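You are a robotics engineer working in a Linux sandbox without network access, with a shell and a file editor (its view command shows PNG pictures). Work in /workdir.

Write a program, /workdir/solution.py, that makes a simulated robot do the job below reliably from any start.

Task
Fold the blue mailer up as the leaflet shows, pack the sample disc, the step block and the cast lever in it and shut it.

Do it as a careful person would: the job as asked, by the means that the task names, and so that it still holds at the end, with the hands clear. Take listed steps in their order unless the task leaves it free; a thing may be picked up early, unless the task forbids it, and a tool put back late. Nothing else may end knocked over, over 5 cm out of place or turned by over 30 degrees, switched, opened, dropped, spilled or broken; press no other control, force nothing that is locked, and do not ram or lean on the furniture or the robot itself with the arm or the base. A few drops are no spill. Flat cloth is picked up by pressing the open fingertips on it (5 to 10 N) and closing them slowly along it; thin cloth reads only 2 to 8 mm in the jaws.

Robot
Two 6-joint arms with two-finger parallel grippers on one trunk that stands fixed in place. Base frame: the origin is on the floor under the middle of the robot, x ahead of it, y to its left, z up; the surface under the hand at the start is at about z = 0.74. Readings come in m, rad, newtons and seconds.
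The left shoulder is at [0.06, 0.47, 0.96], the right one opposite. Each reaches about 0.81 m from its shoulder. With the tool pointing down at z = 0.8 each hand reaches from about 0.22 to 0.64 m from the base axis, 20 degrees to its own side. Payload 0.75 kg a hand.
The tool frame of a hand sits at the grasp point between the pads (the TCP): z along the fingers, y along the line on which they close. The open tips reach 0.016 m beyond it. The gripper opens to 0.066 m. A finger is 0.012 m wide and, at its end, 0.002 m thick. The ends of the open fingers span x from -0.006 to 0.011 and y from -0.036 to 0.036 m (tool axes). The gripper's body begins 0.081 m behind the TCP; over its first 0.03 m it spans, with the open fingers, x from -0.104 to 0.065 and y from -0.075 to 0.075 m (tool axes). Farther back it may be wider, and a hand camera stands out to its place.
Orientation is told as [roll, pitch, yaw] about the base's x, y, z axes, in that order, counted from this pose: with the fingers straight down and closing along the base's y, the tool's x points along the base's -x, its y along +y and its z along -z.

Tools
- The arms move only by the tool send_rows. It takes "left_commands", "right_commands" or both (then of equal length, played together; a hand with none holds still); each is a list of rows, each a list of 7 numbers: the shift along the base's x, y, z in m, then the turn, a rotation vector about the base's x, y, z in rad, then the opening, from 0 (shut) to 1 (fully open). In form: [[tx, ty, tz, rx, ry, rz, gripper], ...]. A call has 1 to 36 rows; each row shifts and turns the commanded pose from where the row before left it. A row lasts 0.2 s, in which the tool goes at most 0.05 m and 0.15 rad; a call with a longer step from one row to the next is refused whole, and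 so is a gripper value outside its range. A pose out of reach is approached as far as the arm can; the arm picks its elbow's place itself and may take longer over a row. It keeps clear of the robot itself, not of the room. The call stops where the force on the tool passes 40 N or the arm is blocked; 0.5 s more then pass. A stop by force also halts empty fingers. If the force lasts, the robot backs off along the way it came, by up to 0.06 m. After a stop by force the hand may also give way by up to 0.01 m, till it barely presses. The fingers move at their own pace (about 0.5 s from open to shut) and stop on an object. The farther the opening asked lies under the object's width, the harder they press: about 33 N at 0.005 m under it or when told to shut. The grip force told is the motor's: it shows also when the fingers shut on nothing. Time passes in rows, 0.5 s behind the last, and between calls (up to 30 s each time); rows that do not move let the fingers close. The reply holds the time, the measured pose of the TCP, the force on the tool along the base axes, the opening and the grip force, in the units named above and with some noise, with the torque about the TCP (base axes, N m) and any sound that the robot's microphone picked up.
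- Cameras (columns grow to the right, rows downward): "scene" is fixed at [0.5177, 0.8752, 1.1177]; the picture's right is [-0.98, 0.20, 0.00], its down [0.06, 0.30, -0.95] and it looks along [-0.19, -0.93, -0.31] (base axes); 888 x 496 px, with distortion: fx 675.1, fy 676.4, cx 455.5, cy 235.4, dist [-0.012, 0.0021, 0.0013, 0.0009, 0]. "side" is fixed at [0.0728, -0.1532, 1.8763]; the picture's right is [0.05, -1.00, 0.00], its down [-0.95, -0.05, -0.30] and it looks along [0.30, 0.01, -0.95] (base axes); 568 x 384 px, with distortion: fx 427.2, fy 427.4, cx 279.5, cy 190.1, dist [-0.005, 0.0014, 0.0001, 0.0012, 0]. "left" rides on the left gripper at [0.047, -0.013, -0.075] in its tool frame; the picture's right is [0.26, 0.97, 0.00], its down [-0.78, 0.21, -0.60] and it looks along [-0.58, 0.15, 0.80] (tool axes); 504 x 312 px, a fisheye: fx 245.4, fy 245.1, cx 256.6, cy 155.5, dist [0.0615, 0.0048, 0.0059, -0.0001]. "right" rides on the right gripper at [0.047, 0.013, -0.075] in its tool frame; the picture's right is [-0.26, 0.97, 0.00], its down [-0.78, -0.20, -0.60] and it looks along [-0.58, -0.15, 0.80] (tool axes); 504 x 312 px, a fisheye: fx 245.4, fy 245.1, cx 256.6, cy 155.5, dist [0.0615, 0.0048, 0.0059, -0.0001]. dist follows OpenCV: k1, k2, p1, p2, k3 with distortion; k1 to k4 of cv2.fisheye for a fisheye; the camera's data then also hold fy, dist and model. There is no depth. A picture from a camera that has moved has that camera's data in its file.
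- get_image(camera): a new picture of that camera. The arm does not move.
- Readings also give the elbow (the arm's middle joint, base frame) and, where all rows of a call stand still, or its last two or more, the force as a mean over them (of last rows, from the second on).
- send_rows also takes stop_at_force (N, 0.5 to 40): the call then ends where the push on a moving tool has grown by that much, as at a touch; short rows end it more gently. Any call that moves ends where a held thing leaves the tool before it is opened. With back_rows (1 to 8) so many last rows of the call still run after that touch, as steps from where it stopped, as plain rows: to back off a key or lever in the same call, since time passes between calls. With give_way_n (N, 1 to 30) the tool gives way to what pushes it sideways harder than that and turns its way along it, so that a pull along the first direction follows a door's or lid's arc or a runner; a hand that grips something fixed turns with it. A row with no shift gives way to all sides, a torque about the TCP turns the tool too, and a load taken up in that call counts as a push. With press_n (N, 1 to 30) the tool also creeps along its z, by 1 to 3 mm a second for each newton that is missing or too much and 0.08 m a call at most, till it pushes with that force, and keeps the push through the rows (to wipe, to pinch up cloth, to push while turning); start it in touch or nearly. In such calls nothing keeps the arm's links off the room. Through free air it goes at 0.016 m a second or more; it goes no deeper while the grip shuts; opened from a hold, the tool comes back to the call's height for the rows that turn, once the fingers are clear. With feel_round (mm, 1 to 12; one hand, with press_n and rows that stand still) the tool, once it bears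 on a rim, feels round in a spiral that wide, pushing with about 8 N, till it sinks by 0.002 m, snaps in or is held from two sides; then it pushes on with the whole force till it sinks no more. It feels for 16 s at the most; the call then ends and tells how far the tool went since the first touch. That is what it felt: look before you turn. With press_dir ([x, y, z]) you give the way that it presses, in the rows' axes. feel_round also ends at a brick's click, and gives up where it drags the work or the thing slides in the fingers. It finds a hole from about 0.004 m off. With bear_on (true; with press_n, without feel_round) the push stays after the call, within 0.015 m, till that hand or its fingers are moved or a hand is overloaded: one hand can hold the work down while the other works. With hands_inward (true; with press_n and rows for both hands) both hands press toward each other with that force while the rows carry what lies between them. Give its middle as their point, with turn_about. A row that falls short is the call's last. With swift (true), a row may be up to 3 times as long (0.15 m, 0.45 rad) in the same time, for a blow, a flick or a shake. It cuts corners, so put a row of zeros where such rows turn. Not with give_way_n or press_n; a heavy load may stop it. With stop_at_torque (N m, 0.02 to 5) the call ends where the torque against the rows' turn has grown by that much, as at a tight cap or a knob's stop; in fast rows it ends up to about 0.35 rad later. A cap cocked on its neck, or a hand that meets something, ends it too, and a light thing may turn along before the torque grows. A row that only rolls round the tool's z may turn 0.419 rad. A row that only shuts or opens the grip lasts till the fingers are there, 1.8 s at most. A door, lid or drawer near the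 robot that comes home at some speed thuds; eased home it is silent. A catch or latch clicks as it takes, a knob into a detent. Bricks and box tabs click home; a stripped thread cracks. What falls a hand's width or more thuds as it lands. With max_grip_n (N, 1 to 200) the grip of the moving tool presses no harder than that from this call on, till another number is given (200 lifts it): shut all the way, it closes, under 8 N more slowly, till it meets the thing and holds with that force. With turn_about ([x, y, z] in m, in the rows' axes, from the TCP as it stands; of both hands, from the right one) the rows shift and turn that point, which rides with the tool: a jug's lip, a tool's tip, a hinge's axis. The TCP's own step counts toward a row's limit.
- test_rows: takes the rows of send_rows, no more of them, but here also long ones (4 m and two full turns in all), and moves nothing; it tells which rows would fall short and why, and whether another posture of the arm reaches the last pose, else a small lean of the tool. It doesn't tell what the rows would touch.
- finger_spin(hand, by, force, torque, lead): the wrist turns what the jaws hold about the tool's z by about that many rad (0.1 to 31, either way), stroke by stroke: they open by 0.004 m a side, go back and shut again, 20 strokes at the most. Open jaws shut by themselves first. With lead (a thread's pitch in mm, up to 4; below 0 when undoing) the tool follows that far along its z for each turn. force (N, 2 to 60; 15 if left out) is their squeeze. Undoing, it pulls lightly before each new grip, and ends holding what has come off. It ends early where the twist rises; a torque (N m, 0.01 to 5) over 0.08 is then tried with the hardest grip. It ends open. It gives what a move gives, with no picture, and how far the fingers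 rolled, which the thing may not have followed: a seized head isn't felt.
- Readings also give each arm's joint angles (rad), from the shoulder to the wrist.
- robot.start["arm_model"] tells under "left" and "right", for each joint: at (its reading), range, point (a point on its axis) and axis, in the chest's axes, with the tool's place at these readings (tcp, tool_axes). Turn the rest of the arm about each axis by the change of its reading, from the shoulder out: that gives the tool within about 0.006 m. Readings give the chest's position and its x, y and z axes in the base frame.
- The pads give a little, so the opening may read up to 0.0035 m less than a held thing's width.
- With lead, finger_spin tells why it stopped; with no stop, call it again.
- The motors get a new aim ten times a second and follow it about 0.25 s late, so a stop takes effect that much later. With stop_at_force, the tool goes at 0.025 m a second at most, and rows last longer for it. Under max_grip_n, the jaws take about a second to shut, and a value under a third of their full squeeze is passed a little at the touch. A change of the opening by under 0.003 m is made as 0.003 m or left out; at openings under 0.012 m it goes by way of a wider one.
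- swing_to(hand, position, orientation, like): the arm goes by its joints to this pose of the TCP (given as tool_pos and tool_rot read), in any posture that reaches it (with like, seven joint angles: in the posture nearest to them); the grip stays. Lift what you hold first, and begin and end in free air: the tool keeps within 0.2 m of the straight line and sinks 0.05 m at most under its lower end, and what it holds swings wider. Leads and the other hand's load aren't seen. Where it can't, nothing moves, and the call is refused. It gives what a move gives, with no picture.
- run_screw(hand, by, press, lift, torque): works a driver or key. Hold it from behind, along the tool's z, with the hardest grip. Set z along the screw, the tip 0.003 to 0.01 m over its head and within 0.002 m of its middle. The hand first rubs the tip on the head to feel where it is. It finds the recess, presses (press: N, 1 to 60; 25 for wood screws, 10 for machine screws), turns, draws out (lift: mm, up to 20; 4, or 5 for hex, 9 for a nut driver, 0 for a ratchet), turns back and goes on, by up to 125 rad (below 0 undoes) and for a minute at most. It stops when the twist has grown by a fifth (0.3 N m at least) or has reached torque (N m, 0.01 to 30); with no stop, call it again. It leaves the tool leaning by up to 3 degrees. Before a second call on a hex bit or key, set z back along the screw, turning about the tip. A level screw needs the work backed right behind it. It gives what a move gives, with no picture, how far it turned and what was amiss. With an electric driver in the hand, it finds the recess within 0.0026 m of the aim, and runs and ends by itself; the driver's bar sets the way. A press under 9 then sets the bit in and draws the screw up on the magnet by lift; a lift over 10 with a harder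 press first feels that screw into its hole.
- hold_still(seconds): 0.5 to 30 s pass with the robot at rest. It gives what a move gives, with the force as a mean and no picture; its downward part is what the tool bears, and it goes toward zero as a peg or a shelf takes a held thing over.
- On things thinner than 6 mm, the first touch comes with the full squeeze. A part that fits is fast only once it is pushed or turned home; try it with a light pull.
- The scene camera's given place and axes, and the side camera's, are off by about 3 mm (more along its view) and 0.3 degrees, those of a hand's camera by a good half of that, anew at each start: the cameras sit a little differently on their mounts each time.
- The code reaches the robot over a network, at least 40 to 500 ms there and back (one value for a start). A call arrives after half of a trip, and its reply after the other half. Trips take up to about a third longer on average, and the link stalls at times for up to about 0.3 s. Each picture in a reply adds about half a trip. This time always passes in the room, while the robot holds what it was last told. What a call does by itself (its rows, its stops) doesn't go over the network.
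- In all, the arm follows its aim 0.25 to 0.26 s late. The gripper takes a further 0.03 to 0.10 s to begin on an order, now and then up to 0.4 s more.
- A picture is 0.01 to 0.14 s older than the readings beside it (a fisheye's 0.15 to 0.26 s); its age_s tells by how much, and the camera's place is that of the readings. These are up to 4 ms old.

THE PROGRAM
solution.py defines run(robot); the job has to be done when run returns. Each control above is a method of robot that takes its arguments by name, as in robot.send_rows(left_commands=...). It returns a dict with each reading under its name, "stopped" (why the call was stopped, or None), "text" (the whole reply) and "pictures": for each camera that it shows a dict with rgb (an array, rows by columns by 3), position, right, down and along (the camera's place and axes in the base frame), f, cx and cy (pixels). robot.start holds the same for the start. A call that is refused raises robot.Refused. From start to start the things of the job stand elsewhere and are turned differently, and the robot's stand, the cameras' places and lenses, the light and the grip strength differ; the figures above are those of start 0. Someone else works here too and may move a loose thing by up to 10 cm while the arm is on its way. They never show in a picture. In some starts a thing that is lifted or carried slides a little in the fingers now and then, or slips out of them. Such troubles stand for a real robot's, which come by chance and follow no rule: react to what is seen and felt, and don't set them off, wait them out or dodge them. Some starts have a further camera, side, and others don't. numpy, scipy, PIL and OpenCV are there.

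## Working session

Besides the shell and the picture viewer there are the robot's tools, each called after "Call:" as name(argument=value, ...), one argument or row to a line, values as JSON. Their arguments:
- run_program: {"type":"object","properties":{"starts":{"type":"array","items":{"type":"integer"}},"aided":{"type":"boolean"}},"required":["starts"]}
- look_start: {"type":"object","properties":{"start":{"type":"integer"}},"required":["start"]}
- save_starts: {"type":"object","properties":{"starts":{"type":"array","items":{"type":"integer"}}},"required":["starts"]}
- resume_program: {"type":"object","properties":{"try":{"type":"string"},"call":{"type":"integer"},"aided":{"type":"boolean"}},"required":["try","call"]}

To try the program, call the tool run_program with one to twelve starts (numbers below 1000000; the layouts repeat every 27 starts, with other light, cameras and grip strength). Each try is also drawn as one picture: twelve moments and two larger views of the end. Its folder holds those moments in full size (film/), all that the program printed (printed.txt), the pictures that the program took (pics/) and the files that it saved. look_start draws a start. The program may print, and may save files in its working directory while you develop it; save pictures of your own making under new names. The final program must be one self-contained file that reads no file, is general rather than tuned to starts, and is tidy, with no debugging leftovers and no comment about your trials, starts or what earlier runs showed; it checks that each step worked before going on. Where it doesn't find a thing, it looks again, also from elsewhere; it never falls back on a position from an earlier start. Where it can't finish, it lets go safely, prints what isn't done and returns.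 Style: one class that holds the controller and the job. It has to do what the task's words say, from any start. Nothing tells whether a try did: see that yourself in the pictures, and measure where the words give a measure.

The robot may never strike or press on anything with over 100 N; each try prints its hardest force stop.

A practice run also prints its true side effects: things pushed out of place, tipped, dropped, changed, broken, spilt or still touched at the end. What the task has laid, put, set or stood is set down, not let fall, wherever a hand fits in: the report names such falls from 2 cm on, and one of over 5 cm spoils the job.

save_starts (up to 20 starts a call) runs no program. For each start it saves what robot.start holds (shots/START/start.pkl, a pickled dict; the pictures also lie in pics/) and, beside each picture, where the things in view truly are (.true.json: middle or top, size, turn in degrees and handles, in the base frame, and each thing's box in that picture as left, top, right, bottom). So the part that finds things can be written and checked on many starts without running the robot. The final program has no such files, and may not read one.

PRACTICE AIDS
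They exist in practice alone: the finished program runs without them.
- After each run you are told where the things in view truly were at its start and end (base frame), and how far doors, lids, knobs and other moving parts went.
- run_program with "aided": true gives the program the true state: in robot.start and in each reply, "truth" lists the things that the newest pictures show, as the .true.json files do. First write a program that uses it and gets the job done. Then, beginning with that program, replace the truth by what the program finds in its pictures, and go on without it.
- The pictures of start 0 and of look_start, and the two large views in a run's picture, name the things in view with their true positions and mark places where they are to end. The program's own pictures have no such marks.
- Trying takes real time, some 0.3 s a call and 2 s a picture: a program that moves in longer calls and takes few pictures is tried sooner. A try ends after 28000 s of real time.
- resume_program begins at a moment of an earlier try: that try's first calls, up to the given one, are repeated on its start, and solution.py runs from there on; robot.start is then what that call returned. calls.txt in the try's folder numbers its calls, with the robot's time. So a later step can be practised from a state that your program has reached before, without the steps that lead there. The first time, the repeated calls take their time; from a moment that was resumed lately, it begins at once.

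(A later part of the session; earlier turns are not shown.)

```bash
cd /workdir; ls; wc -l src/*; cat mk.sh; cat p.sh; cat src/10_geom.py
```

```text
__pycache__
dev
mk.sh
mont.py
p.sh
pics
runs
shots
solution.py
src
start0
t1.py
v
  170 src/10_geom.py
  224 src/20_model.py
  178 src/30_ctrl.py
   24 src/40_steps.py
  258 src/50_fold.py
   35 src/55_pack.py
   97 src/60_shut.py
   61 src/dev.py
 1047 total
#!/bin/bash
cat /workdir/src/[0-9]*.py /workdir/src/dev.py - > /workdir/solution.py
python3 -m py_compile /workdir/solution.py
#!/bin/bash
# compact print of the newest run
d=$(ls -d /workdir/runs/[0-9]* | tail -${2:-1} | head -1); echo $d
cut -c1-240 $d/printed.txt | sed -E 's/LO=90 LT=8. LI=9.( LBE=90)?( LFE=90)?/L+/; s/RO=90 RT=8. RI=9.( RBE=90)?( RFE=90)?/R+/; s/ tilt 0$//' | tail -${1:-60}
"""Fold the blue mailer, pack three parts in it and shut it.

Lengths are in mm and angles in degrees; only the calls to the robot use m and rad.
Box frame: origin under the middle of the base panel, x toward the lid, y to the left, z up.
A hand pose is [x, y, z, lean_x, lean_y, spin, opening, fx, fy, fz]: the point between the
fingertips, the lean of the fingers from straight down, the heading of the gripper's bulky side,
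the opening, and the force in N with which the fingertips are to push there.
"""
from types import SimpleNamespace

import cv2
import numpy as np
from scipy.spatial.transform import Rotation

HANDS = ("left", "right")
SIDE = {"left": 1, "right": -1}
OTHER = {"left": "right", "right": "left"}
TABLE = 740.0
JAWS = 66.0
TIP = np.array([4.0, 0.0, 16.0])
TOOL_DOWN = np.diag([-1.0, 1.0, -1.0])
DEAD_BAND = np.array([0.12, 0.62, 0.33, 0.15, 0.25, 0.12])
STIFFNESS = np.array([1190.0, 3900.0, 3700.0, 850.0, 2100.0, 500.0])  # N mm per degree
UP = np.array([0.0, 0.0, 1.0])
SLOTS = {"disc": (-16, 0), "block": (6, 48), "lever": (6, -50)}


def sin(a):
    return np.sin(np.radians(a))


def cos(a):
    return np.cos(np.radians(a))


def heading(v):
    return float(np.degrees(np.arctan2(v[1], v[0])))


def wrap(a, middle=0.0, period=360.0):
    return (a - middle + period / 2) % period - period / 2 + middle


def unit(v):
    return np.asarray(v, float) / np.linalg.norm(v)


def turn(v):
    """Rotation matrix of a rotation vector in degrees."""
    return cv2.Rodrigues(np.radians(np.asarray(v, float)))[0]


def turn_of(R):
    return Rotation.from_matrix(R).as_rotvec(degrees=True)


# ---------------------------------------------------------------------------------- arms

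def hand_pose(x, y, z, lean_x=0.0, lean_y=0.0, spin=0.0, opening=0.0, force=(0, 0, 0)):
    return np.array([x, y, z, lean_x, lean_y, spin, opening, *force], float)


def changed(pose, shift=(0, 0, 0), opening=None, force=(0, 0, 0)):
    return hand_pose(*pose[:3] + shift, *pose[3:6], pose[6] if opening is None else opening, force)


def attitude(pose):
    return turn([pose[4], -pose[3], 0]) @ turn(UP * pose[5]) @ TOOL_DOWN


def pose_of(hand, tip, R, opening):
    z = R[:, 2]
    lean = z[:2] * np.degrees(np.arccos(np.clip(-z[2], -1, 1))) / (np.hypot(*z[:2]) + 1e-9)
    spin = heading(turn([-lean[1], lean[0], 0]) @ -R[:, 0])
    return unwound(hand, hand_pose(*tip, *lean, spin, opening))


def joint_axes(hand, tip, R):
    """Axis and a point on it for the six joints, from the shoulder out."""
    shoulder = np.array([60.0, 470.0 * SIDE[hand], 960.0])
    wrist = tip - R @ (TIP + [0, 0, 200])
    span = wrist - shoulder
    reach = np.linalg.norm(span)
    out = unit([span[0], span[1], 0])
    rise = np.arcsin(span[2] / reach) + np.arccos(min(1.0, (reach ** 2 + 306 ** 2 - 300 ** 2) / (612 * reach)))
    elbow = shoulder + 306 * (out * np.cos(rise) + UP * np.sin(rise))
    across, forearm = np.cross(UP, out), unit(wrist - elbow)
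    return [(UP, shoulder), (across, shoulder), (across, elbow), (forearm, wrist),
            (unit(np.cross(forearm, R[:, 2])), wrist), (R[:, 2], wrist)]


def unwound(hand, pose):
    """The pose with the whole turns of its spin chosen as the wrist's last joint needs them."""
    R = attitude(pose)
    axes = [axis for axis, _ in joint_axes(hand, pose[:3], R)]
    roll = np.degrees(np.arctan2(np.cross(axes[4], R[:, 1]) @ axes[5], axes[4] @ R[:, 1]))
    return np.r_[pose[:5], wrap(pose[5], heading(axes[1]) - 90 - roll), pose[6:]]


def true_frame(hand, tip, R, offsets):
    """Where a hand that reads (tip, R) is, given the errors of its joint readings."""
    for (axis, point), offset in reversed(list(zip(joint_axes(hand, tip, R), offsets))):
        Q = turn(axis * offset)
        tip, R = point + Q @ (tip - point), Q @ R
    return tip, R


def read_frame(hand, tip, R, offsets):
    """The inverse of true_frame."""
    p, Q = tip, R
    for _ in range(4):
        p1, Q1 = true_frame(hand, p, Q, offsets)
        p, Q = p + tip - p1, R @ Q1.T @ Q
    return p, Q


# ------------------------------------------------------------------------------- cameras

def make_camera(data):
    u, _, v = np.linalg.svd(np.stack([data["right"], data["down"], data["along"]], 1))
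    rgb = np.asarray(data["rgb"])
    smooth = cv2.GaussianBlur(rgb.astype(np.float32), (0, 0), 0.7)
    light = smooth.mean(-1)
    blue = (smooth[..., 2] - smooth[..., 0]) / (3 * light + 20)
    blue /= np.percentile(blue[blue > 0.13], 60) if (blue > 0.13).sum() > 50 else 0.25
    dark = (light < 0.4 * np.percentile(light, 90)) & (np.abs(blue) < 0.4)
    votes = cv2.resize(np.where(blue > 0.5, 1, dark - 1.0).astype(np.float32), None, fx=0.5, fy=0.5, interpolation=cv2.INTER_AREA)
    return SimpleNamespace(p=np.array(data["position"]) * 1000, R=u @ v, rgb=rgb, light=light, blue=blue, votes=votes,
                           dark=dark.astype(np.float32), fisheye=data.get("model") == "fisheye",
                           f=np.array([data["f"], data.get("fy", data["f"])]),
                           c=np.array([data["cx"], data["cy"]]), k=np.array(data.get("dist", [0.0] * 5), float))


def shifted(cam, twist):
    """The camera moved by twist: a shift, and a turn about its pivot."""
    Q = turn(twist[3:])
    return SimpleNamespace(**{**vars(cam), "R": Q @ cam.R, "p": cam.pivot + Q @ (cam.p - cam.pivot) + twist[:3]})


def project(cam, points):
    q, k = (points - cam.p) @ cam.R, cam.k
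    if cam.fisheye:
        r = np.hypot(q[..., :1], q[..., 1:2]) + 1e-9
        t = np.arctan2(r, q[..., 2:])
        return cam.c + cam.f * q[..., :2] * t * np.polyval([*k[3::-1], 1], t * t) / r
    a, b = np.moveaxis(q[..., :2] / np.maximum(q[..., 2:], 1.0), -1, 0)
    r2 = np.minimum(a * a + b * b, 2.0)
    g = np.polyval([k[4], k[1], k[0], 1], r2)
    return cam.c + cam.f * np.stack([a * g + 2 * k[2] * a * b + k[3] * (r2 + 2 * a * a),
                                     b * g + k[2] * (r2 + 2 * b * b) + 2 * k[3] * a * b], -1)


def rays(cam, pixels):
    m = (np.asarray(pixels, float) - cam.c) / cam.f
    if cam.fisheye:
        d = np.linalg.norm(m, axis=1, keepdims=True) + 1e-9
        t = d
        for _ in range(10):
            t = d / np.polyval([*cam.k[3::-1], 1], t * t)
        return np.c_[np.sin(t) * m / d, np.cos(t)] @ cam.R.T
    q = np.c_[cv2.undistortPoints(m[:, None], np.eye(3), cam.k)[:, 0], np.ones(len(m))]
    return q / np.linalg.norm(q, axis=1, keepdims=True) @ cam.R.T


def sample(image, pixels, outside=None):
    q = pixels.astype(np.float32)
    border = dict(borderMode=cv2.BORDER_REPLICATE) if outside is None else dict(borderValue=outside)
    return cv2.remap(image, q[..., 0], q[..., 1], cv2.INTER_LINEAR, **border)
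```

```bash
cd /workdir; cat src/20_model.py
```

```text
# -------------------------------------------------------------------------------- mailer

HALF = 1.4


def mailer_panels():
    """For each panel of the flat blank: its parent, a point and the axis of its crease, its outline."""
    table = {
        "base": (None, (0, 0), (0, 0), [(-61.5, -98.3), (61.5, -98.3), (61.5, 98.3), (-61.5, 98.3)]),
        "front": ("base", (-61.5, 0), (0, 1), [(-61.5, -95), (-61.5, 95), (-130.7, 95), (-130.7, -95)]),
        "back": ("base", (61.5, 0), (0, -1), [(61.5, -95), (130.7, -95), (130.7, 95), (61.5, 95)]),
        "lid": ("back", (130.7, 0), (0, -1), [(130.7, -87.2), (250.4, -87.2), (250.4, 87.2), (130.7, 87.2)]),
        "tuck": ("lid", (250.4, 0), (0, -1), [(250.4, -82.5), (291, -82.5), (302, -79.5), (310, -71.5), (313, -60.5),
                                              (313, 60.5), (310, 71.5), (302, 79.5), (291, 82.5), (250.4, 82.5)])}
    ear = [(65, 95), (128.5, 95), (126, 128.5), (112.5, 152.5), (68, 152.5), (65, 149)]
    for hand, s in SIDE.items():
        for name, parent, y, outline in (
                ("outer", "base", 98.3, [(-63, 98.3), (63, 98.3), (63, 167.2), (-63, 167.2)]),
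                ("top", hand + " outer", 167.2, [(-58.5, 167.2), (58.5, 167.2), (58.5, 174.1), (-58.5, 174.1)]),
                ("inner", hand + " top", 174.1, [(-58.5, 174.1), (58.5, 174.1), (55.7, 242), (-55.7, 242)]),
                ("back ear", "back", 95, ear),
                ("front ear", "front", 95, [(-a, b) for a, b in ear]),
                ("wing", "lid", 87.2, [(134.5, 87.2), (243.5, 87.2), (222.5, 147), (184.5, 147), (165, 132),
                                       (152, 119), (143, 108), (137, 97)])):
            table[f"{hand} {name}"] = (parent, (0, s * y), (s, 0), [(a, s * b) for a, b in outline])
    panels = {}
    for name, (parent, point, axis, outline) in table.items():
        corners = np.array(outline, float)
        if cv2.contourArea(corners.astype(np.float32), True) < 0:
            corners = corners[::-1]
        panels[name] = SimpleNamespace(parent=parent, point=np.array([*point, 0.0]), axis=np.array([*axis, 0.0]),
                                       corners=corners, chain=[name] + (panels[parent].chain if parent else []))
    return panels


def edge_samples(step, phase):
    """Points along all panel edges: panel index, place and direction on the flat blank."""
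    rows = []
    for i, panel in enumerate(PANELS.values()):
        for a, b in zip(panel.corners, np.roll(panel.corners, -1, 0)):
            n = max(1, int(np.linalg.norm(b - a) / step))
            rows += [(i, *(a + (b - a) * (j + phase) / n), 0, *unit(b - a), 0) for j in range(n)]
    rows = np.array(rows)
    return rows[:, 0].astype(int), rows[:, 1:4], rows[:, 4:]


PANELS = mailer_panels()
NAMES = list(PANELS)
EDGE_PANEL, EDGE_POINT, EDGE_WAY = edge_samples(5.0, 0.5)
RIM_PANEL, RIM_POINT, _ = edge_samples(35.0, 0.0)


def panel_frames(box):
    """Rotations and shifts that take points of the flat blank to the room, one for each panel."""
    Rs, ts = [turn(UP * box["yaw"])], [np.array([box["x"], box["y"], TABLE + HALF])]
    for name in NAMES[1:]:
        panel = PANELS[name]
        R, t = Rs[NAMES.index(panel.parent)], ts[NAMES.index(panel.parent)]
        Q = turn(panel.axis * box[name])
        Rs.append(R @ Q)
        ts.append(t + R @ (panel.point - Q @ panel.point))
    return np.array(Rs), np.array(ts)


def first_hit(frames, origin, directions, grow=0.0):
    """Distance to the first panel on each ray, and that panel's index or -1."""
    depth, who = np.full(len(directions), np.inf), np.full(len(directions), -1)
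    for i, (R, t, panel) in enumerate(zip(*frames, PANELS.values())):
        a, d = R.T @ (origin - t), directions @ R
        s = (np.sign(a[2]) * HALF - a[2]) / np.where(np.abs(d[:, 2]) < 1e-9, 1e-9, d[:, 2])
        edges = np.roll(panel.corners, -1, 0) - panel.corners
        normals = edges[:, ::-1] * [1, -1] / np.linalg.norm(edges, axis=1, keepdims=True)
        beyond = (a[:2] + s[:, None] * d[:, :2]) @ normals.T - (panel.corners * normals).sum(1)
        hit = (s > 0) & (s < depth) & (beyond.max(1) < grow)
        depth[hit], who[hit] = s[hit], i
    return depth, who


def visible_edges(frames, cam):
    """The edge points that the camera sees, with their pixels and outward normals in the picture."""
    Rs, ts = frames
    facing = np.sign(np.einsum("nj,nj->n", Rs[:, :, 2], cam.p - ts))[EDGE_PANEL, None]
    points = np.einsum("nij,nj->ni", Rs[EDGE_PANEL], EDGE_POINT + facing * HALF * UP) + ts[EDGE_PANEL]
    pixels = project(cam, points)
    way = project(cam, points + np.einsum("nij,nj->ni", Rs[EDGE_PANEL], EDGE_WAY)) - pixels
    normals = way[:, ::-1] * [-1, 1] * facing / (np.linalg.norm(way, axis=1, keepdims=True) + 1e-9)
    keep = (pixels > 3).all(1) & (pixels < np.array(cam.light.shape[::-1]) - 4).all(1) & ((points - cam.p) @ cam.R[:, 2] > 10)
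    edges = SimpleNamespace(panel=EDGE_PANEL[keep], points=points[keep], pixels=pixels[keep], normals=normals[keep])
    if not keep.any():
        return None
    distance = np.linalg.norm(edges.points - cam.p, axis=1)
    seen = first_hit(frames, cam.p, (edges.points - cam.p) / distance[:, None])[0] > distance - 4
    seen &= first_hit(frames, cam.p, rays(cam, edges.pixels - 2 * edges.normals))[1] >= 0
    seen &= first_hit(frames, cam.p, rays(cam, edges.pixels + 3 * edges.normals), 1.5)[1] < 0
    return SimpleNamespace(**{k: v[seen] for k, v in vars(edges).items()}) if seen.any() else None


def edge_offsets(cam, edges, reach):
    """How far along its normal each edge point is from the nearest rim of blue card; nan where there is none."""
    steps = np.arange(-reach - 5, reach + 5.1)
    lines = edges.pixels[:, None] + steps[None, :, None] * edges.normals[:, None]
    blue, dark = sample(cam.blue, lines), sample(cam.dark, lines)
    k = np.arange(4, len(steps) - 6)
    rim = ((blue[:, k] >= 0.5) & (blue[:, k + 1] < 0.5) & (blue[:, k - 2] > 0.6) & (blue[:, k + 3] < 0.35)
           & (dark[:, k + 4] + dark[:, k + 6] < 1.2))
    offsets = np.where(rim, steps[k] + (blue[:, k] - 0.5) / np.maximum(blue[:, k] - blue[:, k + 1], 1e-6), 1e9)
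    nearest = offsets[np.arange(len(offsets)), np.abs(offsets).argmin(1)]
    middle = len(steps) // 2
    return np.where(nearest < 1e8, nearest, np.nan), (dark[:, middle - 2] < 0.5) & (dark[:, middle + 4] < 0.5)


def fit_mailer(box, free, cams, shared=(), reaches=(20, 12, 8, 5, 3, 3)):
    """Fit the mailer's outline to pictures.

    free gives the spread of each quantity of box that may change, shared the spread of unknowns that move
    the cameras through each camera's matrix `lever`. Each camera may also move by its own `slack`.
    """
    keys, n = list(free), len(free) + len(shared)
    spread = np.concatenate([list(free.values()), shared] + [cam.slack for cam in cams])
    x = np.zeros(len(spread))
    for reach in reaches:
        now = {**box, **{k: box[k] + d for k, d in zip(keys, x * spread)}}
        frames = Rs, ts = panel_frames(now)
        rows, misses, expected = [np.zeros((0, len(x)))], [np.zeros(0)], 0
        for j, cam in enumerate(cams):
            lever = np.zeros((6, len(x)))
            lever[:, n + 6 * j:n + 6 * j + 6] = np.eye(6)
            if len(shared):
                lever[:, len(keys):n] = cam.lever
            cam = shifted(cam, lever @ (x * spread))
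            edges = visible_edges(frames, cam)
            if edges is None:
                continue
            miss, clear = edge_offsets(cam, edges, reach)
            expected += clear.sum()
            slope = np.stack([((project(cam, edges.points + e) - edges.pixels) * edges.normals).sum(1)
                              for e in np.eye(3) * 0.1], 1) * 10
            J = -np.c_[slope, np.radians(np.cross(edges.points - cam.pivot, slope))] @ lever
            for i, key in enumerate(keys):
                if key in ("x", "y"):
                    J[:, i] = slope[:, "xy".index(key)]
                elif key == "yaw":
                    J[:, i] = np.radians(np.cross(edges.points - ts[0], slope)[:, 2])
                else:
                    m, panel = NAMES.index(key), PANELS[key]
                    carried = np.array([key in p.chain for p in PANELS.values()])[edges.panel]
                    arm = edges.points - Rs[m] @ panel.point - ts[m]
                    J[:, i] = np.radians(np.cross(arm, slope) @ Rs[m] @ panel.axis) * carried
            rows.append(J[np.isfinite(miss)] * spread)
            misses.append(miss[np.isfinite(miss)])
        J, miss, step, scale = np.concatenate(rows), np.concatenate(misses), np.zeros(len(x)), max(reach / 4, 0.8)
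        for _ in range(6):
            weight = 1 / (1 + ((miss - J @ step) / scale) ** 2) / (3 * scale) ** 2
            H = J.T @ (J * weight[:, None]) + np.eye(len(x))
            step = np.linalg.solve(H, J.T @ (weight * miss) - x)
        x += step
    good = int((np.abs(miss - J @ step) < 1.5).sum())
    return SimpleNamespace(box={**box, **{k: float(box[k] + d) for k, d in zip(keys, x * spread)}},
                           shared=(x * spread)[len(keys):n], good=good, share=good / max(expected, 1),
                           doubt=dict(zip(keys, np.sqrt(np.diag(np.linalg.inv(H))) * spread)))


def overlap(box, cams):
    """How many more pixels of blue card than of anything else the mailer would cover."""
    Rs, ts = panel_frames(box)
    points = np.einsum("nij,nj->ni", Rs[RIM_PANEL], RIM_POINT) + ts[RIM_PANEL]
    total = 0.0
    for cam in cams:
        pixels = np.round(np.clip(project(cam, points), -3000, 3000) * 8 - 4).astype(np.int32)
        mask = np.zeros(cam.votes.shape, np.uint8)
        for i in range(len(NAMES)):
            cv2.fillPoly(mask, [pixels[RIM_PANEL == i]], 1, shift=4)
        total += cv2.mean(cam.votes, mask)[0] * cv2.countNonZero(mask)
    return total


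def scan_mailer(guess, free, cams):
    """Move the quantities named in free, one at a time, to where the mailer covers the blue pixels best."""
    ways = [{key: 1} for key in free]
    ways += [{key: 1, PANELS[key].parent: -1} for key in ("lid", "tuck") if key in free and PANELS[key].parent in free]

    def score(box):
        return overlap(box, cams) - 20 * sum(np.log1p(((box[key] - guess[key]) / spread) ** 2) for key, spread in free.items())

    best, top = guess, score(guess)
    for steps in ((0.5, 1, 1.6, 2.3, 3, 4, 5), (0.3, 0.7, 1.2, 2), (0.15, 0.4, 0.8)):
        for way in ways:
            start, spread = best, min(free[key] for key in way)
            for step in np.r_[steps, np.negative(steps)] * spread:
                box = {**start, **{key: start[key] + sign * step for key, sign in way.items()}}
                value = score(box) if all(-100 < box[key] < 175 for key in way if key in PANELS) else -np.inf
                if value > top:
                    best, top = box, value
    return best


def table_map(cam, z, step):
    """A grid over the table at height z, and its pixels."""
    x, y = np.meshgrid(np.arange(40, 950, step), np.arange(-650, 650, step), indexing="ij")
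    points = np.stack([x, y, np.full_like(x, z)], -1).astype(float)
    pixels = project(cam, points)
    pixels[(points - cam.p) @ cam.R[:, 2] < 10] = -9
    return points, pixels


def search_blank(cams, step=5):
    """Place and heading of the flat blank, by sliding its shape over a top view of all that is blue."""
    votes = 0
    for cam in cams:
        points, pixels = table_map(cam, TABLE + 2 * HALF, step)
        votes = votes + sample(np.where(cam.blue > 0.5, 1, cam.dark - 1).astype(np.float32), pixels, 0)
    size = 330 // step
    votes = cv2.copyMakeBorder(votes, *[size] * 4, cv2.BORDER_CONSTANT, value=0)
    best = (-np.inf,)
    for yaw in range(-180, 180, 3):
        shape = np.zeros((2 * size + 1,) * 2, np.float32)
        for panel in PANELS.values():
            corners = (panel.corners @ turn(UP * yaw)[:2, :2].T)[:, ::-1] / step + size
            cv2.fillConvexPoly(shape, np.round(corners * 16).astype(np.int32), 1.0, shift=4)
        _, score, _, (j, i) = cv2.minMaxLoc(cv2.matchTemplate(votes, shape, cv2.TM_CCORR))
        best = max(best, (score, *points[i, j, :2], yaw))
    return {**dict.fromkeys(NAMES[1:], 0.0), **dict(zip(("x", "y", "yaw"), map(float, best[1:])))}
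```

```bash
cd /workdir; cat src/30_ctrl.py src/40_steps.py
```

```text
class Trouble(Exception):
    """A step did not go as planned."""


class Job:
    """The controller and the job."""

    def __init__(self, robot):
        self.robot = robot
        self.reading = {k: v for k, v in robot.start.items() if k != "pictures"}
        self.fixed_cameras = [name for name in ("scene", "side") if name in robot.start["pictures"]]
        self.offsets = {hand: np.zeros(6) for hand in HANDS}
        self.mounts = {name: np.zeros(6) for name in (*HANDS, *self.fixed_cameras)}
        self.sent, self.goal, self.lead = {}, {}, {hand: np.zeros(6) for hand in HANDS}
        for hand in HANDS:
            self.restart(hand, self.reading[hand + "_width"] * 1000)
        self.box = None
        self.parts = {}

    # ---------------------------------------------------------------------------- readings

    def call(self, name, **arguments):
        reply = getattr(self.robot, name)(**arguments)
        self.reading.update({k: v for k, v in reply.items() if k != "pictures"})
        return reply

    def read(self, hand):
        R = Rotation.from_euler("xyz", self.reading[hand + "_tool_rot"]).as_matrix() @ TOOL_DOWN
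        return np.array(self.reading[hand + "_tool_pos"]) * 1000 + R @ TIP, R

    def width(self, hand):
        return self.reading[hand + "_width"] * 1000

    def force(self, hand):
        return np.array(self.reading[hand + "_contact_force"])

    def pose(self, hand):
        return pose_of(hand, *true_frame(hand, *self.read(hand), self.offsets[hand]), self.width(hand))

    def restart(self, hand, opening):
        """Take the measured pose for the commanded one."""
        self.sent[hand] = self.read(hand)
        self.goal[hand] = hand_pose(*self.pose(hand)[:6], opening)
        self.lead[hand] = np.zeros(6)

    def room(self, hand, x, y, z, toward=0.0, tilt=0.0, spin=0.0, opening=0.0, force=(0, 0, 0)):
        """A hand pose given in the box frame; the fingers lean by tilt and point to the heading toward."""
        yaw = self.box["yaw"]
        place = turn(UP * yaw) @ [x, y, z] + [self.box["x"], self.box["y"], TABLE]
        return unwound(hand, hand_pose(*place, tilt * cos(toward + yaw), tilt * sin(toward + yaw), spin + yaw,
                                       opening, turn(UP * yaw) @ force))

    def local(self, point):
        return turn(UP * -self.box["yaw"]) @ (np.asarray(point)[:3] - [self.box["x"], self.box["y"], TABLE])

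    # ------------------------------------------------------------------------------ motion

    def move(self, paths, speed=200.0, rest=0, **options):
        """Take each hand in paths through its poses."""
        tracks = {hand: [self.goal[hand]] for hand in paths}
        for k in range(max(map(len, paths.values()))):
            steps = {hand: poses[min(k, len(poses) - 1)] - tracks[hand][-1] for hand, poses in paths.items()}
            n = int(np.ceil(max(max(np.linalg.norm(step[:3]) / (speed * 0.2), np.linalg.norm(step[7:]) / 6, 0.5,
                                    (np.linalg.norm(step[3:5]) + abs(step[5])) / 6.5) for step in steps.values())))
            for hand, step in steps.items():
                tracks[hand] += [tracks[hand][-1] + step * (i + 1) / n for i in range(n)]
        tracks = {hand: track[1:] + track[-1:] * rest for hand, track in tracks.items()}
        for first in range(0, max(map(len, tracks.values())), 36):
            commands = {hand + "_commands": [self.row(hand, pose) for pose in track[first:first + 36]]
                        for hand, track in tracks.items()}
            reply = self.call("send_rows", **commands, **options)
            for hand in tracks:
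                if reply["stopped"] or f"{hand} hand out of reach" in reply["text"]:
                    self.restart(hand, self.goal[hand][6])
            if reply["stopped"]:
                raise Trouble(reply["stopped"])

    def aim(self, hand, pose):
        return read_frame(hand, pose[:3], attitude(pose), self.offsets[hand])

    def command(self, hand, pose):
        """What to command next for pose: each soft joint is led by its dead band and by its load."""
        (p0, R0), (p1, R1) = self.aim(hand, self.goal[hand]), self.aim(hand, pose)
        J = np.array([[*np.radians(np.cross(axis, p1 - point)), *axis] for axis, point in joint_axes(hand, p1, R1)]).T
        travel = np.linalg.lstsq(J, np.r_[p1 - p0, turn_of(R1 @ R0.T)], rcond=None)[0]
        self.lead[hand] = np.clip(self.lead[hand] + 4 * travel, -DEAD_BAND, DEAD_BAND)
        return true_frame(hand, p1, R1, self.lead[hand] + np.degrees(pose[7:] @ J[:3]) / STIFFNESS)

    def rebase(self, hand, force):
        """Go on from where the hand has got to, taking it to push there with this force."""
        self.goal[hand] = changed(self.pose(hand), 0, self.goal[hand][6], force)
        self.sent[hand] = self.command(hand, self.goal[hand])

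    def row(self, hand, pose):
        (p0, R0), (p1, R1) = self.sent[hand], self.command(hand, pose)
        shift, swing = p1 - R1 @ TIP - p0 + R0 @ TIP, turn_of(R1 @ R0.T)
        shift *= min(1.0, 49.5 / (np.linalg.norm(shift) + 1e-9))
        swing *= min(1.0, 8.5 / (np.linalg.norm(swing) + 1e-9))
        R1 = turn(swing) @ R0
        self.sent[hand], self.goal[hand] = (p0 - R0 @ TIP + shift + R1 @ TIP, R1), np.array(pose, float)
        return [*map(float, shift / 1000), *map(float, np.radians(swing)), float(np.clip(pose[6] / JAWS, 0, 1))]

    def go(self, hand, *poses, **options):
        return self.move({hand: poses}, **options)

    def by(self, hand, shift, opening=None, force=(0, 0, 0)):
        """The hand's commanded pose, shifted."""
        return changed(self.goal[hand], shift, opening, force)

    def settle(self, *hands, within=2.0, tries=3):
        """Correct the commands until the soft joints have brought the free hands where they were told."""
        for _ in range(tries):
            paths = {}
            for hand in hands:
                (p, R), (p0, R0) = self.read(hand), self.aim(hand, self.goal[hand])
                if np.linalg.norm(p - p0) > within or np.linalg.norm(turn_of(R @ R0.T)) > within:
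                    paths[hand] = [self.goal[hand]]
                    self.goal[hand] = self.pose(hand)
                    self.sent[hand] = (self.sent[hand][0] + 0.7 * (p - p0),
                                       turn(0.7 * turn_of(R @ R0.T)) @ self.sent[hand][1])
            if not paths:
                return
            self.move(paths)

    def land(self, *hands, limit=24.0, step=3.0):
        """Lower the hands until they bear on something, and take that place for their goal."""
        free = list(hands)
        for _ in range(int(limit / step)):
            before = {hand: self.pose(hand)[2] for hand in free}
            self.move({hand: [self.by(hand, UP * -step)] for hand in free})
            free = [hand for hand in free if before[hand] - self.pose(hand)[2] > 0.35 * step or self.force(hand)[2] < 4]
            if not free:
                break
        for hand in hands:
            self.rebase(hand, UP * -np.clip(self.force(hand)[2], 4, 12))
        return not free

    # ------------------------------------------------------------------------------ vision

    def picture(self, name):
        """A new picture, with the camera's place as read."""
        cam = make_camera(self.call("get_image", camera=name)["pictures"][name])
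        cam.name = name
        if name in HANDS:
            cam.hand = self.read(name)
        return cam

    def placed(self, cam):
        """The camera where the calibration puts it, and how it answers to changes of the calibration."""
        cam = SimpleNamespace(**vars(cam), lever=np.zeros((6, 12 + 6 * len(self.mounts))))
        column, mount = 12 + 6 * list(self.mounts).index(cam.name), self.mounts[cam.name]
        axes = np.eye(3)
        if cam.name in HANDS:
            (p0, R0), (p1, axes) = cam.hand, true_frame(cam.name, *cam.hand, self.offsets[cam.name])
            cam.p, cam.R = p1 + axes @ R0.T @ (cam.p - p0), axes @ R0.T @ cam.R
            for i, (axis, point) in enumerate(joint_axes(cam.name, p1, axes)):
                cam.lever[:, 6 * HANDS.index(cam.name) + i] = [*np.radians(np.cross(axis, cam.p - point)), *axis]
        cam.lever[:, column:column + 6] = np.kron(np.eye(2), axes)
        cam.pivot = cam.p
        cam.slack = np.repeat([1.0, 0.25] if cam.name in HANDS else [0.3, 0.03], 3)
        return shifted(cam, cam.lever[:, column:column + 6] @ mount)

    def calibrate(self, pictures, reaches):
        """Fit the blank's place, the joints' errors and the cameras' mounts to pictures of the flat blank."""
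        spread = np.concatenate([[1.0, 1.0, 1.2, 2.5, 2.0, 2.0] * 2] +
                                [np.repeat([2.0, 0.25] if name in HANDS else [4.0, 0.35], 3) for name in self.mounts])
        fit = fit_mailer(self.box, {"x": 20, "y": 20, "yaw": 3}, [self.placed(cam) for cam in pictures], spread, reaches)
        return fit

    def adopt(self, fit):
        self.box = fit.box
        for i, name in enumerate(self.mounts):
            self.mounts[name] = self.mounts[name] + fit.shared[12 + 6 * i:18 + 6 * i]
        for i, hand in enumerate(HANDS):
            aim = self.aim(hand, self.goal[hand])
            self.offsets[hand] = self.offsets[hand] + fit.shared[6 * i:6 * i + 6]
            self.goal[hand][:6] = pose_of(hand, *true_frame(hand, *aim, self.offsets[hand]), 0)[:6]

    # ------------------------------------------------------------------------------- steps

    def home(self, hand):
        return hand_pose(330, 340 * SIDE[hand], 950, 0, 0, -30 * SIDE[hand], JAWS)

    def survey(self):
        """Find the blank, and calibrate the arms and cameras on it."""
        self.move({hand: [self.home(hand)] for hand in HANDS})
        pictures = [self.picture(name) for name in self.fixed_cameras]
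        self.box = search_blank(pictures)
        self.adopt(self.calibrate(pictures, (12, 8, 5, 3)))
        middle = self.room("left", 60, 0, 0)
        x, y = np.clip(middle[0], 330, 390), np.clip(middle[1], -60, 60)
        for hand, s in SIDE.items():
            for dx, dy, z, tilt, spin in ((0, 190, 70, 50, 0), (-30, 80, 100, 0, 0), (0, 170, 70, 30, -90),
                                          (0, 90, 110, 0, -90), (0, 190, 70, 35, -140), (20, 110, 110, 0, -150)):
                self.go(hand, hand_pose(x + dx, y + s * dy, TABLE + z, 0, -s * tilt, s * spin, JAWS), rest=1)
                pictures.append(self.picture(hand))
            self.go(hand, self.home(hand))
        for reaches in ((30, 24, 16, 12, 8, 5), (8, 5, 3, 3)):
            fit = self.calibrate(pictures, reaches)
            self.adopt(fit)
        return fit
```

```bash
cd /workdir; cat src/50_fold.py
```

```text
    # --------------------------------------------------------------------------- folding

    def spot(self, panel, u, v, angles=(), depth=0.0):
        """Box frame place of the blank's point (u, v), and its panel's axes, with some creases at other angles."""
        Rs, ts = panel_frames({**self.box, **dict(angles), "x": 0, "y": 0, "yaw": 0})
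        R, t = Rs[NAMES.index(panel)], ts[NAMES.index(panel)]
        return R @ [u, v, depth] + t - UP * TABLE, R

    def lower_finger(self, pose):
        """The pose shifted so that the lower of the open fingertips is where their middle was."""
        across = attitude(pose)[:, 1]
        return changed(pose, across * np.sign(across[2]) * (pose[6] / 2 + 1), force=pose[7:])

    def hold(self, hand, x, y, toward, tilt, spin, force=11.0, above=100.0):
        """Press the base on the table with the shut fingertips."""
        pose = self.room(hand, x, y, 12, toward, tilt, spin)
        self.go(hand, changed(pose, UP * above), pose)
        self.settle(hand)
        self.land(hand)
        self.go(hand, self.by(hand, 0, force=UP * -force))

    def lean(self, hand, toward, tilt, spin):
        """Lean the hand that holds the base about its fingertips."""
        self.go(hand, self.room(hand, *self.local(self.goal[hand]), toward, tilt, spin, 0, UP * self.goal[hand][9]))

    def push(self, hand, poses, **options):
        """Take a hand through poses while the other, which holds the base, braces against it."""
        held = self.goal[OTHER[hand]]
        braces = [changed(held, force=(*-0.6 * pose[7:9], held[9])) for pose in poses]
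        return self.move({hand: poses, OTHER[hand]: braces}, **options)

    def pry(self, hand, panel, u, v, spin, bends, thrust):
        """Crease up panels that lie on the table, by the grip of one fingertip on the edge at (u, v)."""
        out = np.cross(UP, PANELS[panel].axis)
        first = next(iter(bends))
        crease = self.spot(first, *np.where(out[:2], PANELS[first].point[:2], (u, v)))[0]

        def at(share, beyond=0.0, force=0.0):
            point = self.spot(panel, *(u, v) + out[:2] * beyond, {name: share * a for name, a in bends.items()})[0]
            along = unit(crease - point)
            lift = min(1.0, 0.3 + 3 * share) * 300 / np.linalg.norm(crease - point)
            force = force * along + (force > 0) * lift * np.cross(along, PANELS[panel].axis)
            return self.lower_finger(self.room(hand, *point, heading(-out), 35 - 8 * share, spin, JAWS, force))

        self.go(hand, changed(at(0, 5), UP * 70), changed(at(0, 5), UP * 5))
        self.settle(hand)
        self.land(hand)
        self.show(hand, 'table')
        inward = turn(UP * self.box["yaw"]) @ -out
        way = unit(np.cross(UP, self.goal[hand][:3] - [60, 470 * SIDE[hand], 0]))
        way *= np.sign(way @ inward)
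        self.go(hand, self.by(hand, 0, force=UP * -7), self.by(hand, way * 7 / (way @ inward), force=way * 7 - UP * 7), speed=25)
        self.show(hand, 'slid')
        self.rebase(hand, way * 7 - UP * 7)
        slip = self.goal[hand][:3] - at(0)[:3]
        print('   slip', turn(UP * -self.box["yaw"]) @ slip, at(.5,0,thrust)[7:])
        poses = [self.by(hand, 0, force=inward * thrust - UP * 5)]
        poses += [changed(pose, slip, force=pose[7:]) for pose in (at(share, -1, thrust) for share in np.linspace(0, 1, 12) ** 1.3)]
        self.push(hand, poses, speed=100)
        self.show(hand, 'lift'); self.angles(); self.show(OTHER[hand])
        self.push(hand, [changed(at(0.9, 25), slip), changed(at(0.3, 35), slip)])

    def release(self, *hands):
        """Lift the hands straight out of the mailer and take them home."""
        self.move({hand: [self.by(hand, UP * 8), self.by(hand, UP * max(20, TABLE + 130 - self.goal[hand][2])),
                          self.home(hand)] for hand in hands})
        for hand in hands:
            self.restart(hand, JAWS)

    def on_grip(self, hand, angle=90.0, up=0.0, opening=0.0, press=0.0, roll=0.0):
        """The jaws astride the wall that self.grip names; roll lifts the mailer's left side."""
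        wall, along, lean, spin = self.grip
        if wall == "front":
            point = self.spot("front", -108, along, {"front": angle})[0]
        else:
            point = np.array([along, 95.0 * SIDE[wall], 40.0])
        lean = np.add(lean, [90 - angle, roll])
        return self.room(hand, *turn([roll, 0, 0]) @ point + UP * up, heading(lean), np.linalg.norm(lean), spin,
                         opening, UP * -press)

    def take(self, hand, *grip):
        """Grip a wall from above and set it square."""
        self.grip = grip
        angle = self.box["front"] if grip[0] == "front" else 90.0
        self.go(hand, self.on_grip(hand, angle, 100, 45), self.on_grip(hand, angle, 42, 45))
        self.settle(hand)
        self.go(hand, self.on_grip(hand, angle, 0, 45))
        self.settle(hand)
        self.go(hand, self.on_grip(hand, angle), rest=2)
        self.go(hand, self.on_grip(hand))
        self.box["front"] = 90.0

    def leave(self, hand):
        self.go(hand, self.on_grip(hand), *[self.on_grip(hand, opening=40)] * 3, self.on_grip(hand, 90, 100, 40))

    def carry(self, hand, *places):
        """Slide the mailer by the gripped wall through places (x, y, yaw)."""
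        angle = 76.0 if self.grip[0] == "front" else 90.0
        poses = [self.on_grip(hand, angle, 2)]
        for place in places:
            start = np.array([self.box[key] for key in ("x", "y", "yaw")])
            for share in np.linspace(0, 1, 2 + int(abs(place[2] - start[2]) / 12))[1:]:
                self.box.update(zip(("x", "y", "yaw"), start + share * (place - start)))
                poses.append(self.on_grip(hand, angle, 2))
        self.go(hand, *poses, self.on_grip(hand), speed=100)
        self.settle(hand)

    def on_wall(self, hand, wall, radius, v, angle, tilt=45.0, force=0.0, thrust=0.0):
        """The shut fingertips on the outside of the front or back wall."""
        e = 1 if wall == "back" else -1
        point, R = self.spot(wall, e * (61.5 + radius), v, {wall: angle}, -2.5)
        return self.room(hand, *np.maximum(point, [-np.inf, -np.inf, 4]), 90 + 90 * e, tilt, -90, 0,
                         R @ [-e * thrust, 0, force])

    def set_wall(self, hand, wall, v, angle=156.0):
        """Lay a wall nearly flat on the base and keep it there, so that it springs back to square."""
        at = lambda angle, tilt, force: self.on_wall(hand, wall, 62 if wall == "back" else 57, v, angle, tilt, force, 0.35 * force)
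        self.push(hand, [at(a, 45, 3) for a in np.linspace(self.box[wall], 120, 5)]
                  + [at(135, 38, 5), at(angle - 8, 35, 8), at(angle, 35, 11)], speed=70)
        self.call("hold_still", seconds=18)
        self.show(hand); self.show(OTHER[hand]); self.snap('scene'); self.angles('max')
        self.push(hand, [at(a, 45, 0) for a in (130, 110, 90, 70, 50)], speed=90)

    def spatula(self, hand, point, toward, spin, force=(0, 0, 0)):
        """The open jaws leaning far over, with the lower fingertip at point."""
        return self.lower_finger(self.room(hand, *point[:2], max(point[2], 5), toward, 58, spin, JAWS, force))

    def raise_front_wall(self):
        self.hold("left", 20, 30, 180, 35, -90, 14)
        self.look()
        self.pry("right", "front", -130.7, 25, -90, {"front": 54}, 10)
        self.look()
        self.go("right", self.on_wall("right", "front", 95, 30, 5), self.on_wall("right", "front", 56, 30, self.box["front"] - 12))
        self.set_wall("right", "front", 30)
        self.release(*HANDS)

    def raise_back_wall(self):
        def under_wing(angle, out=0.0, force=0.0):
            point, R = self.spot("right wing", 214 + 0.95 * out, -113 - 0.33 * out, {"back": angle, "lid": 0}, -3)
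            return self.spatula("left", point, 161, -109, R @ UP * force)

        self.take("right", "front", 40, (0, 0), 90)
        self.go("left", changed(under_wing(0, 50), UP * 60), changed(under_wing(0, 45), UP * 6))
        self.settle("left")
        self.go("right", self.on_grip("right", 88, 42, roll=-8), speed=80)
        self.settle("right")
        self.go("left", under_wing(0))
        self.settle("left")
        self.go("right", self.on_grip("right", 90, 2), speed=60)
        self.settle("right")
        self.leave("right")
        self.hold("right", -15, 0, 0, 10, 180, 12, 60)
        self.look()
        self.push("left", [under_wing(a, 0, 1.5) for a in range(6, 97, 10)], speed=120)
        self.angles('pass 1')
        self.push("left", [under_wing(a) for a in (80, 60, 40, 20)] + [under_wing(10, 70)])
        self.go("right", self.by("right", UP * 8))
        self.hold("right", -38, 0, 0, 4, 180, 12, 0)
        self.look()
        start = self.box["back"] - 12
        at = lambda radius, angle, force=0.0: self.on_wall("left", "back", radius, 0, angle, 48, force)
        self.go("left", changed(under_wing(10, 140), 0, 0), at(300, start), at(236, start))
        self.push("left", [at(236, a, 0.5) for a in np.linspace(start, 90, 7)] + [at(140, 92), at(62, 92, 2)], speed=120)
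        self.look()
        self.lean("right", 0, 33, 180)
        self.set_wall("left", "back", 0)
        self.go("left", self.room("left", 200, 0, 60, 180, 45, -90))
        self.lean("right", 0, 4, 180)
        self.release(*HANDS)

    def fold_ear(self, hand, end, most=152.0):
        """Swing an ear well past square, so that it springs back to about square."""
        s, ear = SIDE[hand], f"{hand} {end} ear"

        def at(angle, force=0.0, shift=(0, 0, 0)):
            if end == "back":
                point, R = self.spot(ear, 85, 136 * s, {ear: angle}, np.interp(angle, (0, 70), (-12, -4)))
                lean = (np.interp(angle, (40, 150), (-90, -66)) * s, 55, 180)
            else:
                point, R = self.spot(ear, -102, 136 * s, {ear: angle}, np.interp(angle, (0, 70), (-12, -5)))
                lean = (np.interp(angle, (40, 150), (-90, -115)) * s, np.interp(angle, (0, 100), (12, 24)), 90 * s)
            return self.room(hand, *point + shift, *lean, 0, R @ UP * force)

        start = min(self.box[ear], 0) - 8
        behind = np.array([18.0 if end == "back" else -16.0, 4.0 * s, 0.0])
        away = behind + ((0, 50 * s, 15) if end == "back" else (10, 15 * s, 45))
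        self.go(hand, changed(at(start, 0, away + [0, 35 * s, 0]), UP * 70), at(start, 0, away), at(start, 0, behind))
        self.settle(hand)
        self.show(hand, ear)
        self.go(hand, *[at(angle, 2) for angle in np.linspace(start + 10, most, 9)], speed=100)
        self.call("hold_still", seconds=8)
        self.show(hand, ear); self.show(OTHER[hand]); self.snap('scene'); self.angles('max')
        self.go(hand, *[at(angle) for angle in (120, 90, 65)], at(65, 0, (0, 50 * s, 30)), at(65, 0, (0, 90 * s, 90)))
        self.box[ear] = 95.0

    def break_side(self, hand):
        """Get under the side panels and swing them up once, which breaks the outer wall's crease."""
        s, holder, outer = SIDE[hand], OTHER[hand], f"{hand} outer"

        def under(angle, out=0.0, force=0.0):
            point, R = self.spot(f"{hand} inner", -8, (222 + out) * s, {outer: angle}, -3)
            return self.spatula(hand, point, -90 * s, 180, R @ UP * force)

        self.go(hand, changed(under(0, 55), UP * 70), changed(under(0, 45), UP * 6))
        self.settle(hand)
        self.go(holder, self.on_grip(holder, 90, 20, roll=4.5 * s), speed=60)
        self.settle(holder)
        self.snap('scene'); self.angles('lifted')
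        self.go(hand, under(0))
        self.settle(hand)
        self.go(holder, self.on_grip(holder), self.on_grip(holder, press=7), speed=60)
        self.look()
        self.go(hand, *[under(a, 0, 1.5) for a in np.linspace(8, 86, 8)], speed=120, rest=3)
        self.show(hand); self.snap('scene'); self.angles('max')
        self.go(hand, *[under(a) for a in (70, 50, 30)], under(25, 50))
        self.box[outer] = 40.0

    def roll_side(self, hand):
        """Raise the outer wall, then fold the inner wall over the ears between the jaws until it clicks in."""
        s = SIDE[hand]

        def at(outer, roll, radius):
            angles = {f"{hand} outer": outer, f"{hand} top": min(roll, 90), f"{hand} inner": max(roll - 90, 0)}
            point, R = self.spot(f"{hand} inner", -14, (174.1 + radius) * s, angles, -2.0)
            across = 100.5 - s * point[1]
            tilt = np.interp(roll, (55, 90, 150), (55, 40, -5))
            opening = min(JAWS, across / cos(tilt)) if roll > 55 else JAWS if outer > 60 else max(point[2] - 25, 0)
            middle = point + min(opening, JAWS) / 2 * np.array([0, s * cos(tilt), -sin(tilt)])
            lean = np.array([10.0, -s * tilt])
            return self.room(hand, *middle, heading(lean), np.linalg.norm(lean), -5 * s * tilt / 55, min(opening, JAWS),
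                             R @ UP * 2 * (roll < 60))

        start = np.clip(self.box[f"{hand} outer"] - 16, 12, 40)
        self.go(hand, at(start, 0, 110), at(start, 0, 50))
        self.settle(hand)
        self.go(hand, *[at(a, 0, r) for a, r in zip(np.linspace(start, 90, 6), np.linspace(50, 42, 6))], speed=100)
        self.go(hand, *[at(90, a, np.interp(a, (90, 160), (42, 66))) for a in range(10, 161, 15)], speed=60)
        self.show(hand); self.snap('side'); self.angles('low')
        self.go(hand, at(90, 180, 61), changed(at(90, 180, 61), 0, 0), speed=20, rest=4)
        self.show(hand); self.snap('side'); self.angles('shut')
        self.go(hand, self.by(hand, 0, 13), self.by(hand, 0, 16), rest=2)
        self.go(hand, self.by(hand, 0, 30), rest=2)
        self.grip = (hand, -14, (10, 0), 0)
        self.go(hand, self.on_grip(hand, opening=30))
        self.box.update({f"{hand} outer": 90, f"{hand} top": 82, f"{hand} inner": 98, f"{hand} front ear": 90, f"{hand} back ear": 90})

    def press_side(self, hand):
        """Press on the top of a rolled wall, which drives its tabs into their slots."""
        s = SIDE[hand]
        at = lambda z, spin, opening, force=0.0: self.room(hand, -10, 94 * s, z, 0, 4, spin, opening, UP * -force)
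        self.go(hand, at(100, 0, 30), at(100, 90 * s, 30), at(80, 90 * s, 30))
        self.settle(hand)
        self.show(hand)
        self.land(hand)
        for f in (8, 14, 20):
            self.go(hand, self.by(hand, 0, force=UP * -f), rest=2)
            self.show(hand); self.snap('side'); self.angles(f)
        self.go(hand, at(110, 90 * s, 30))
```

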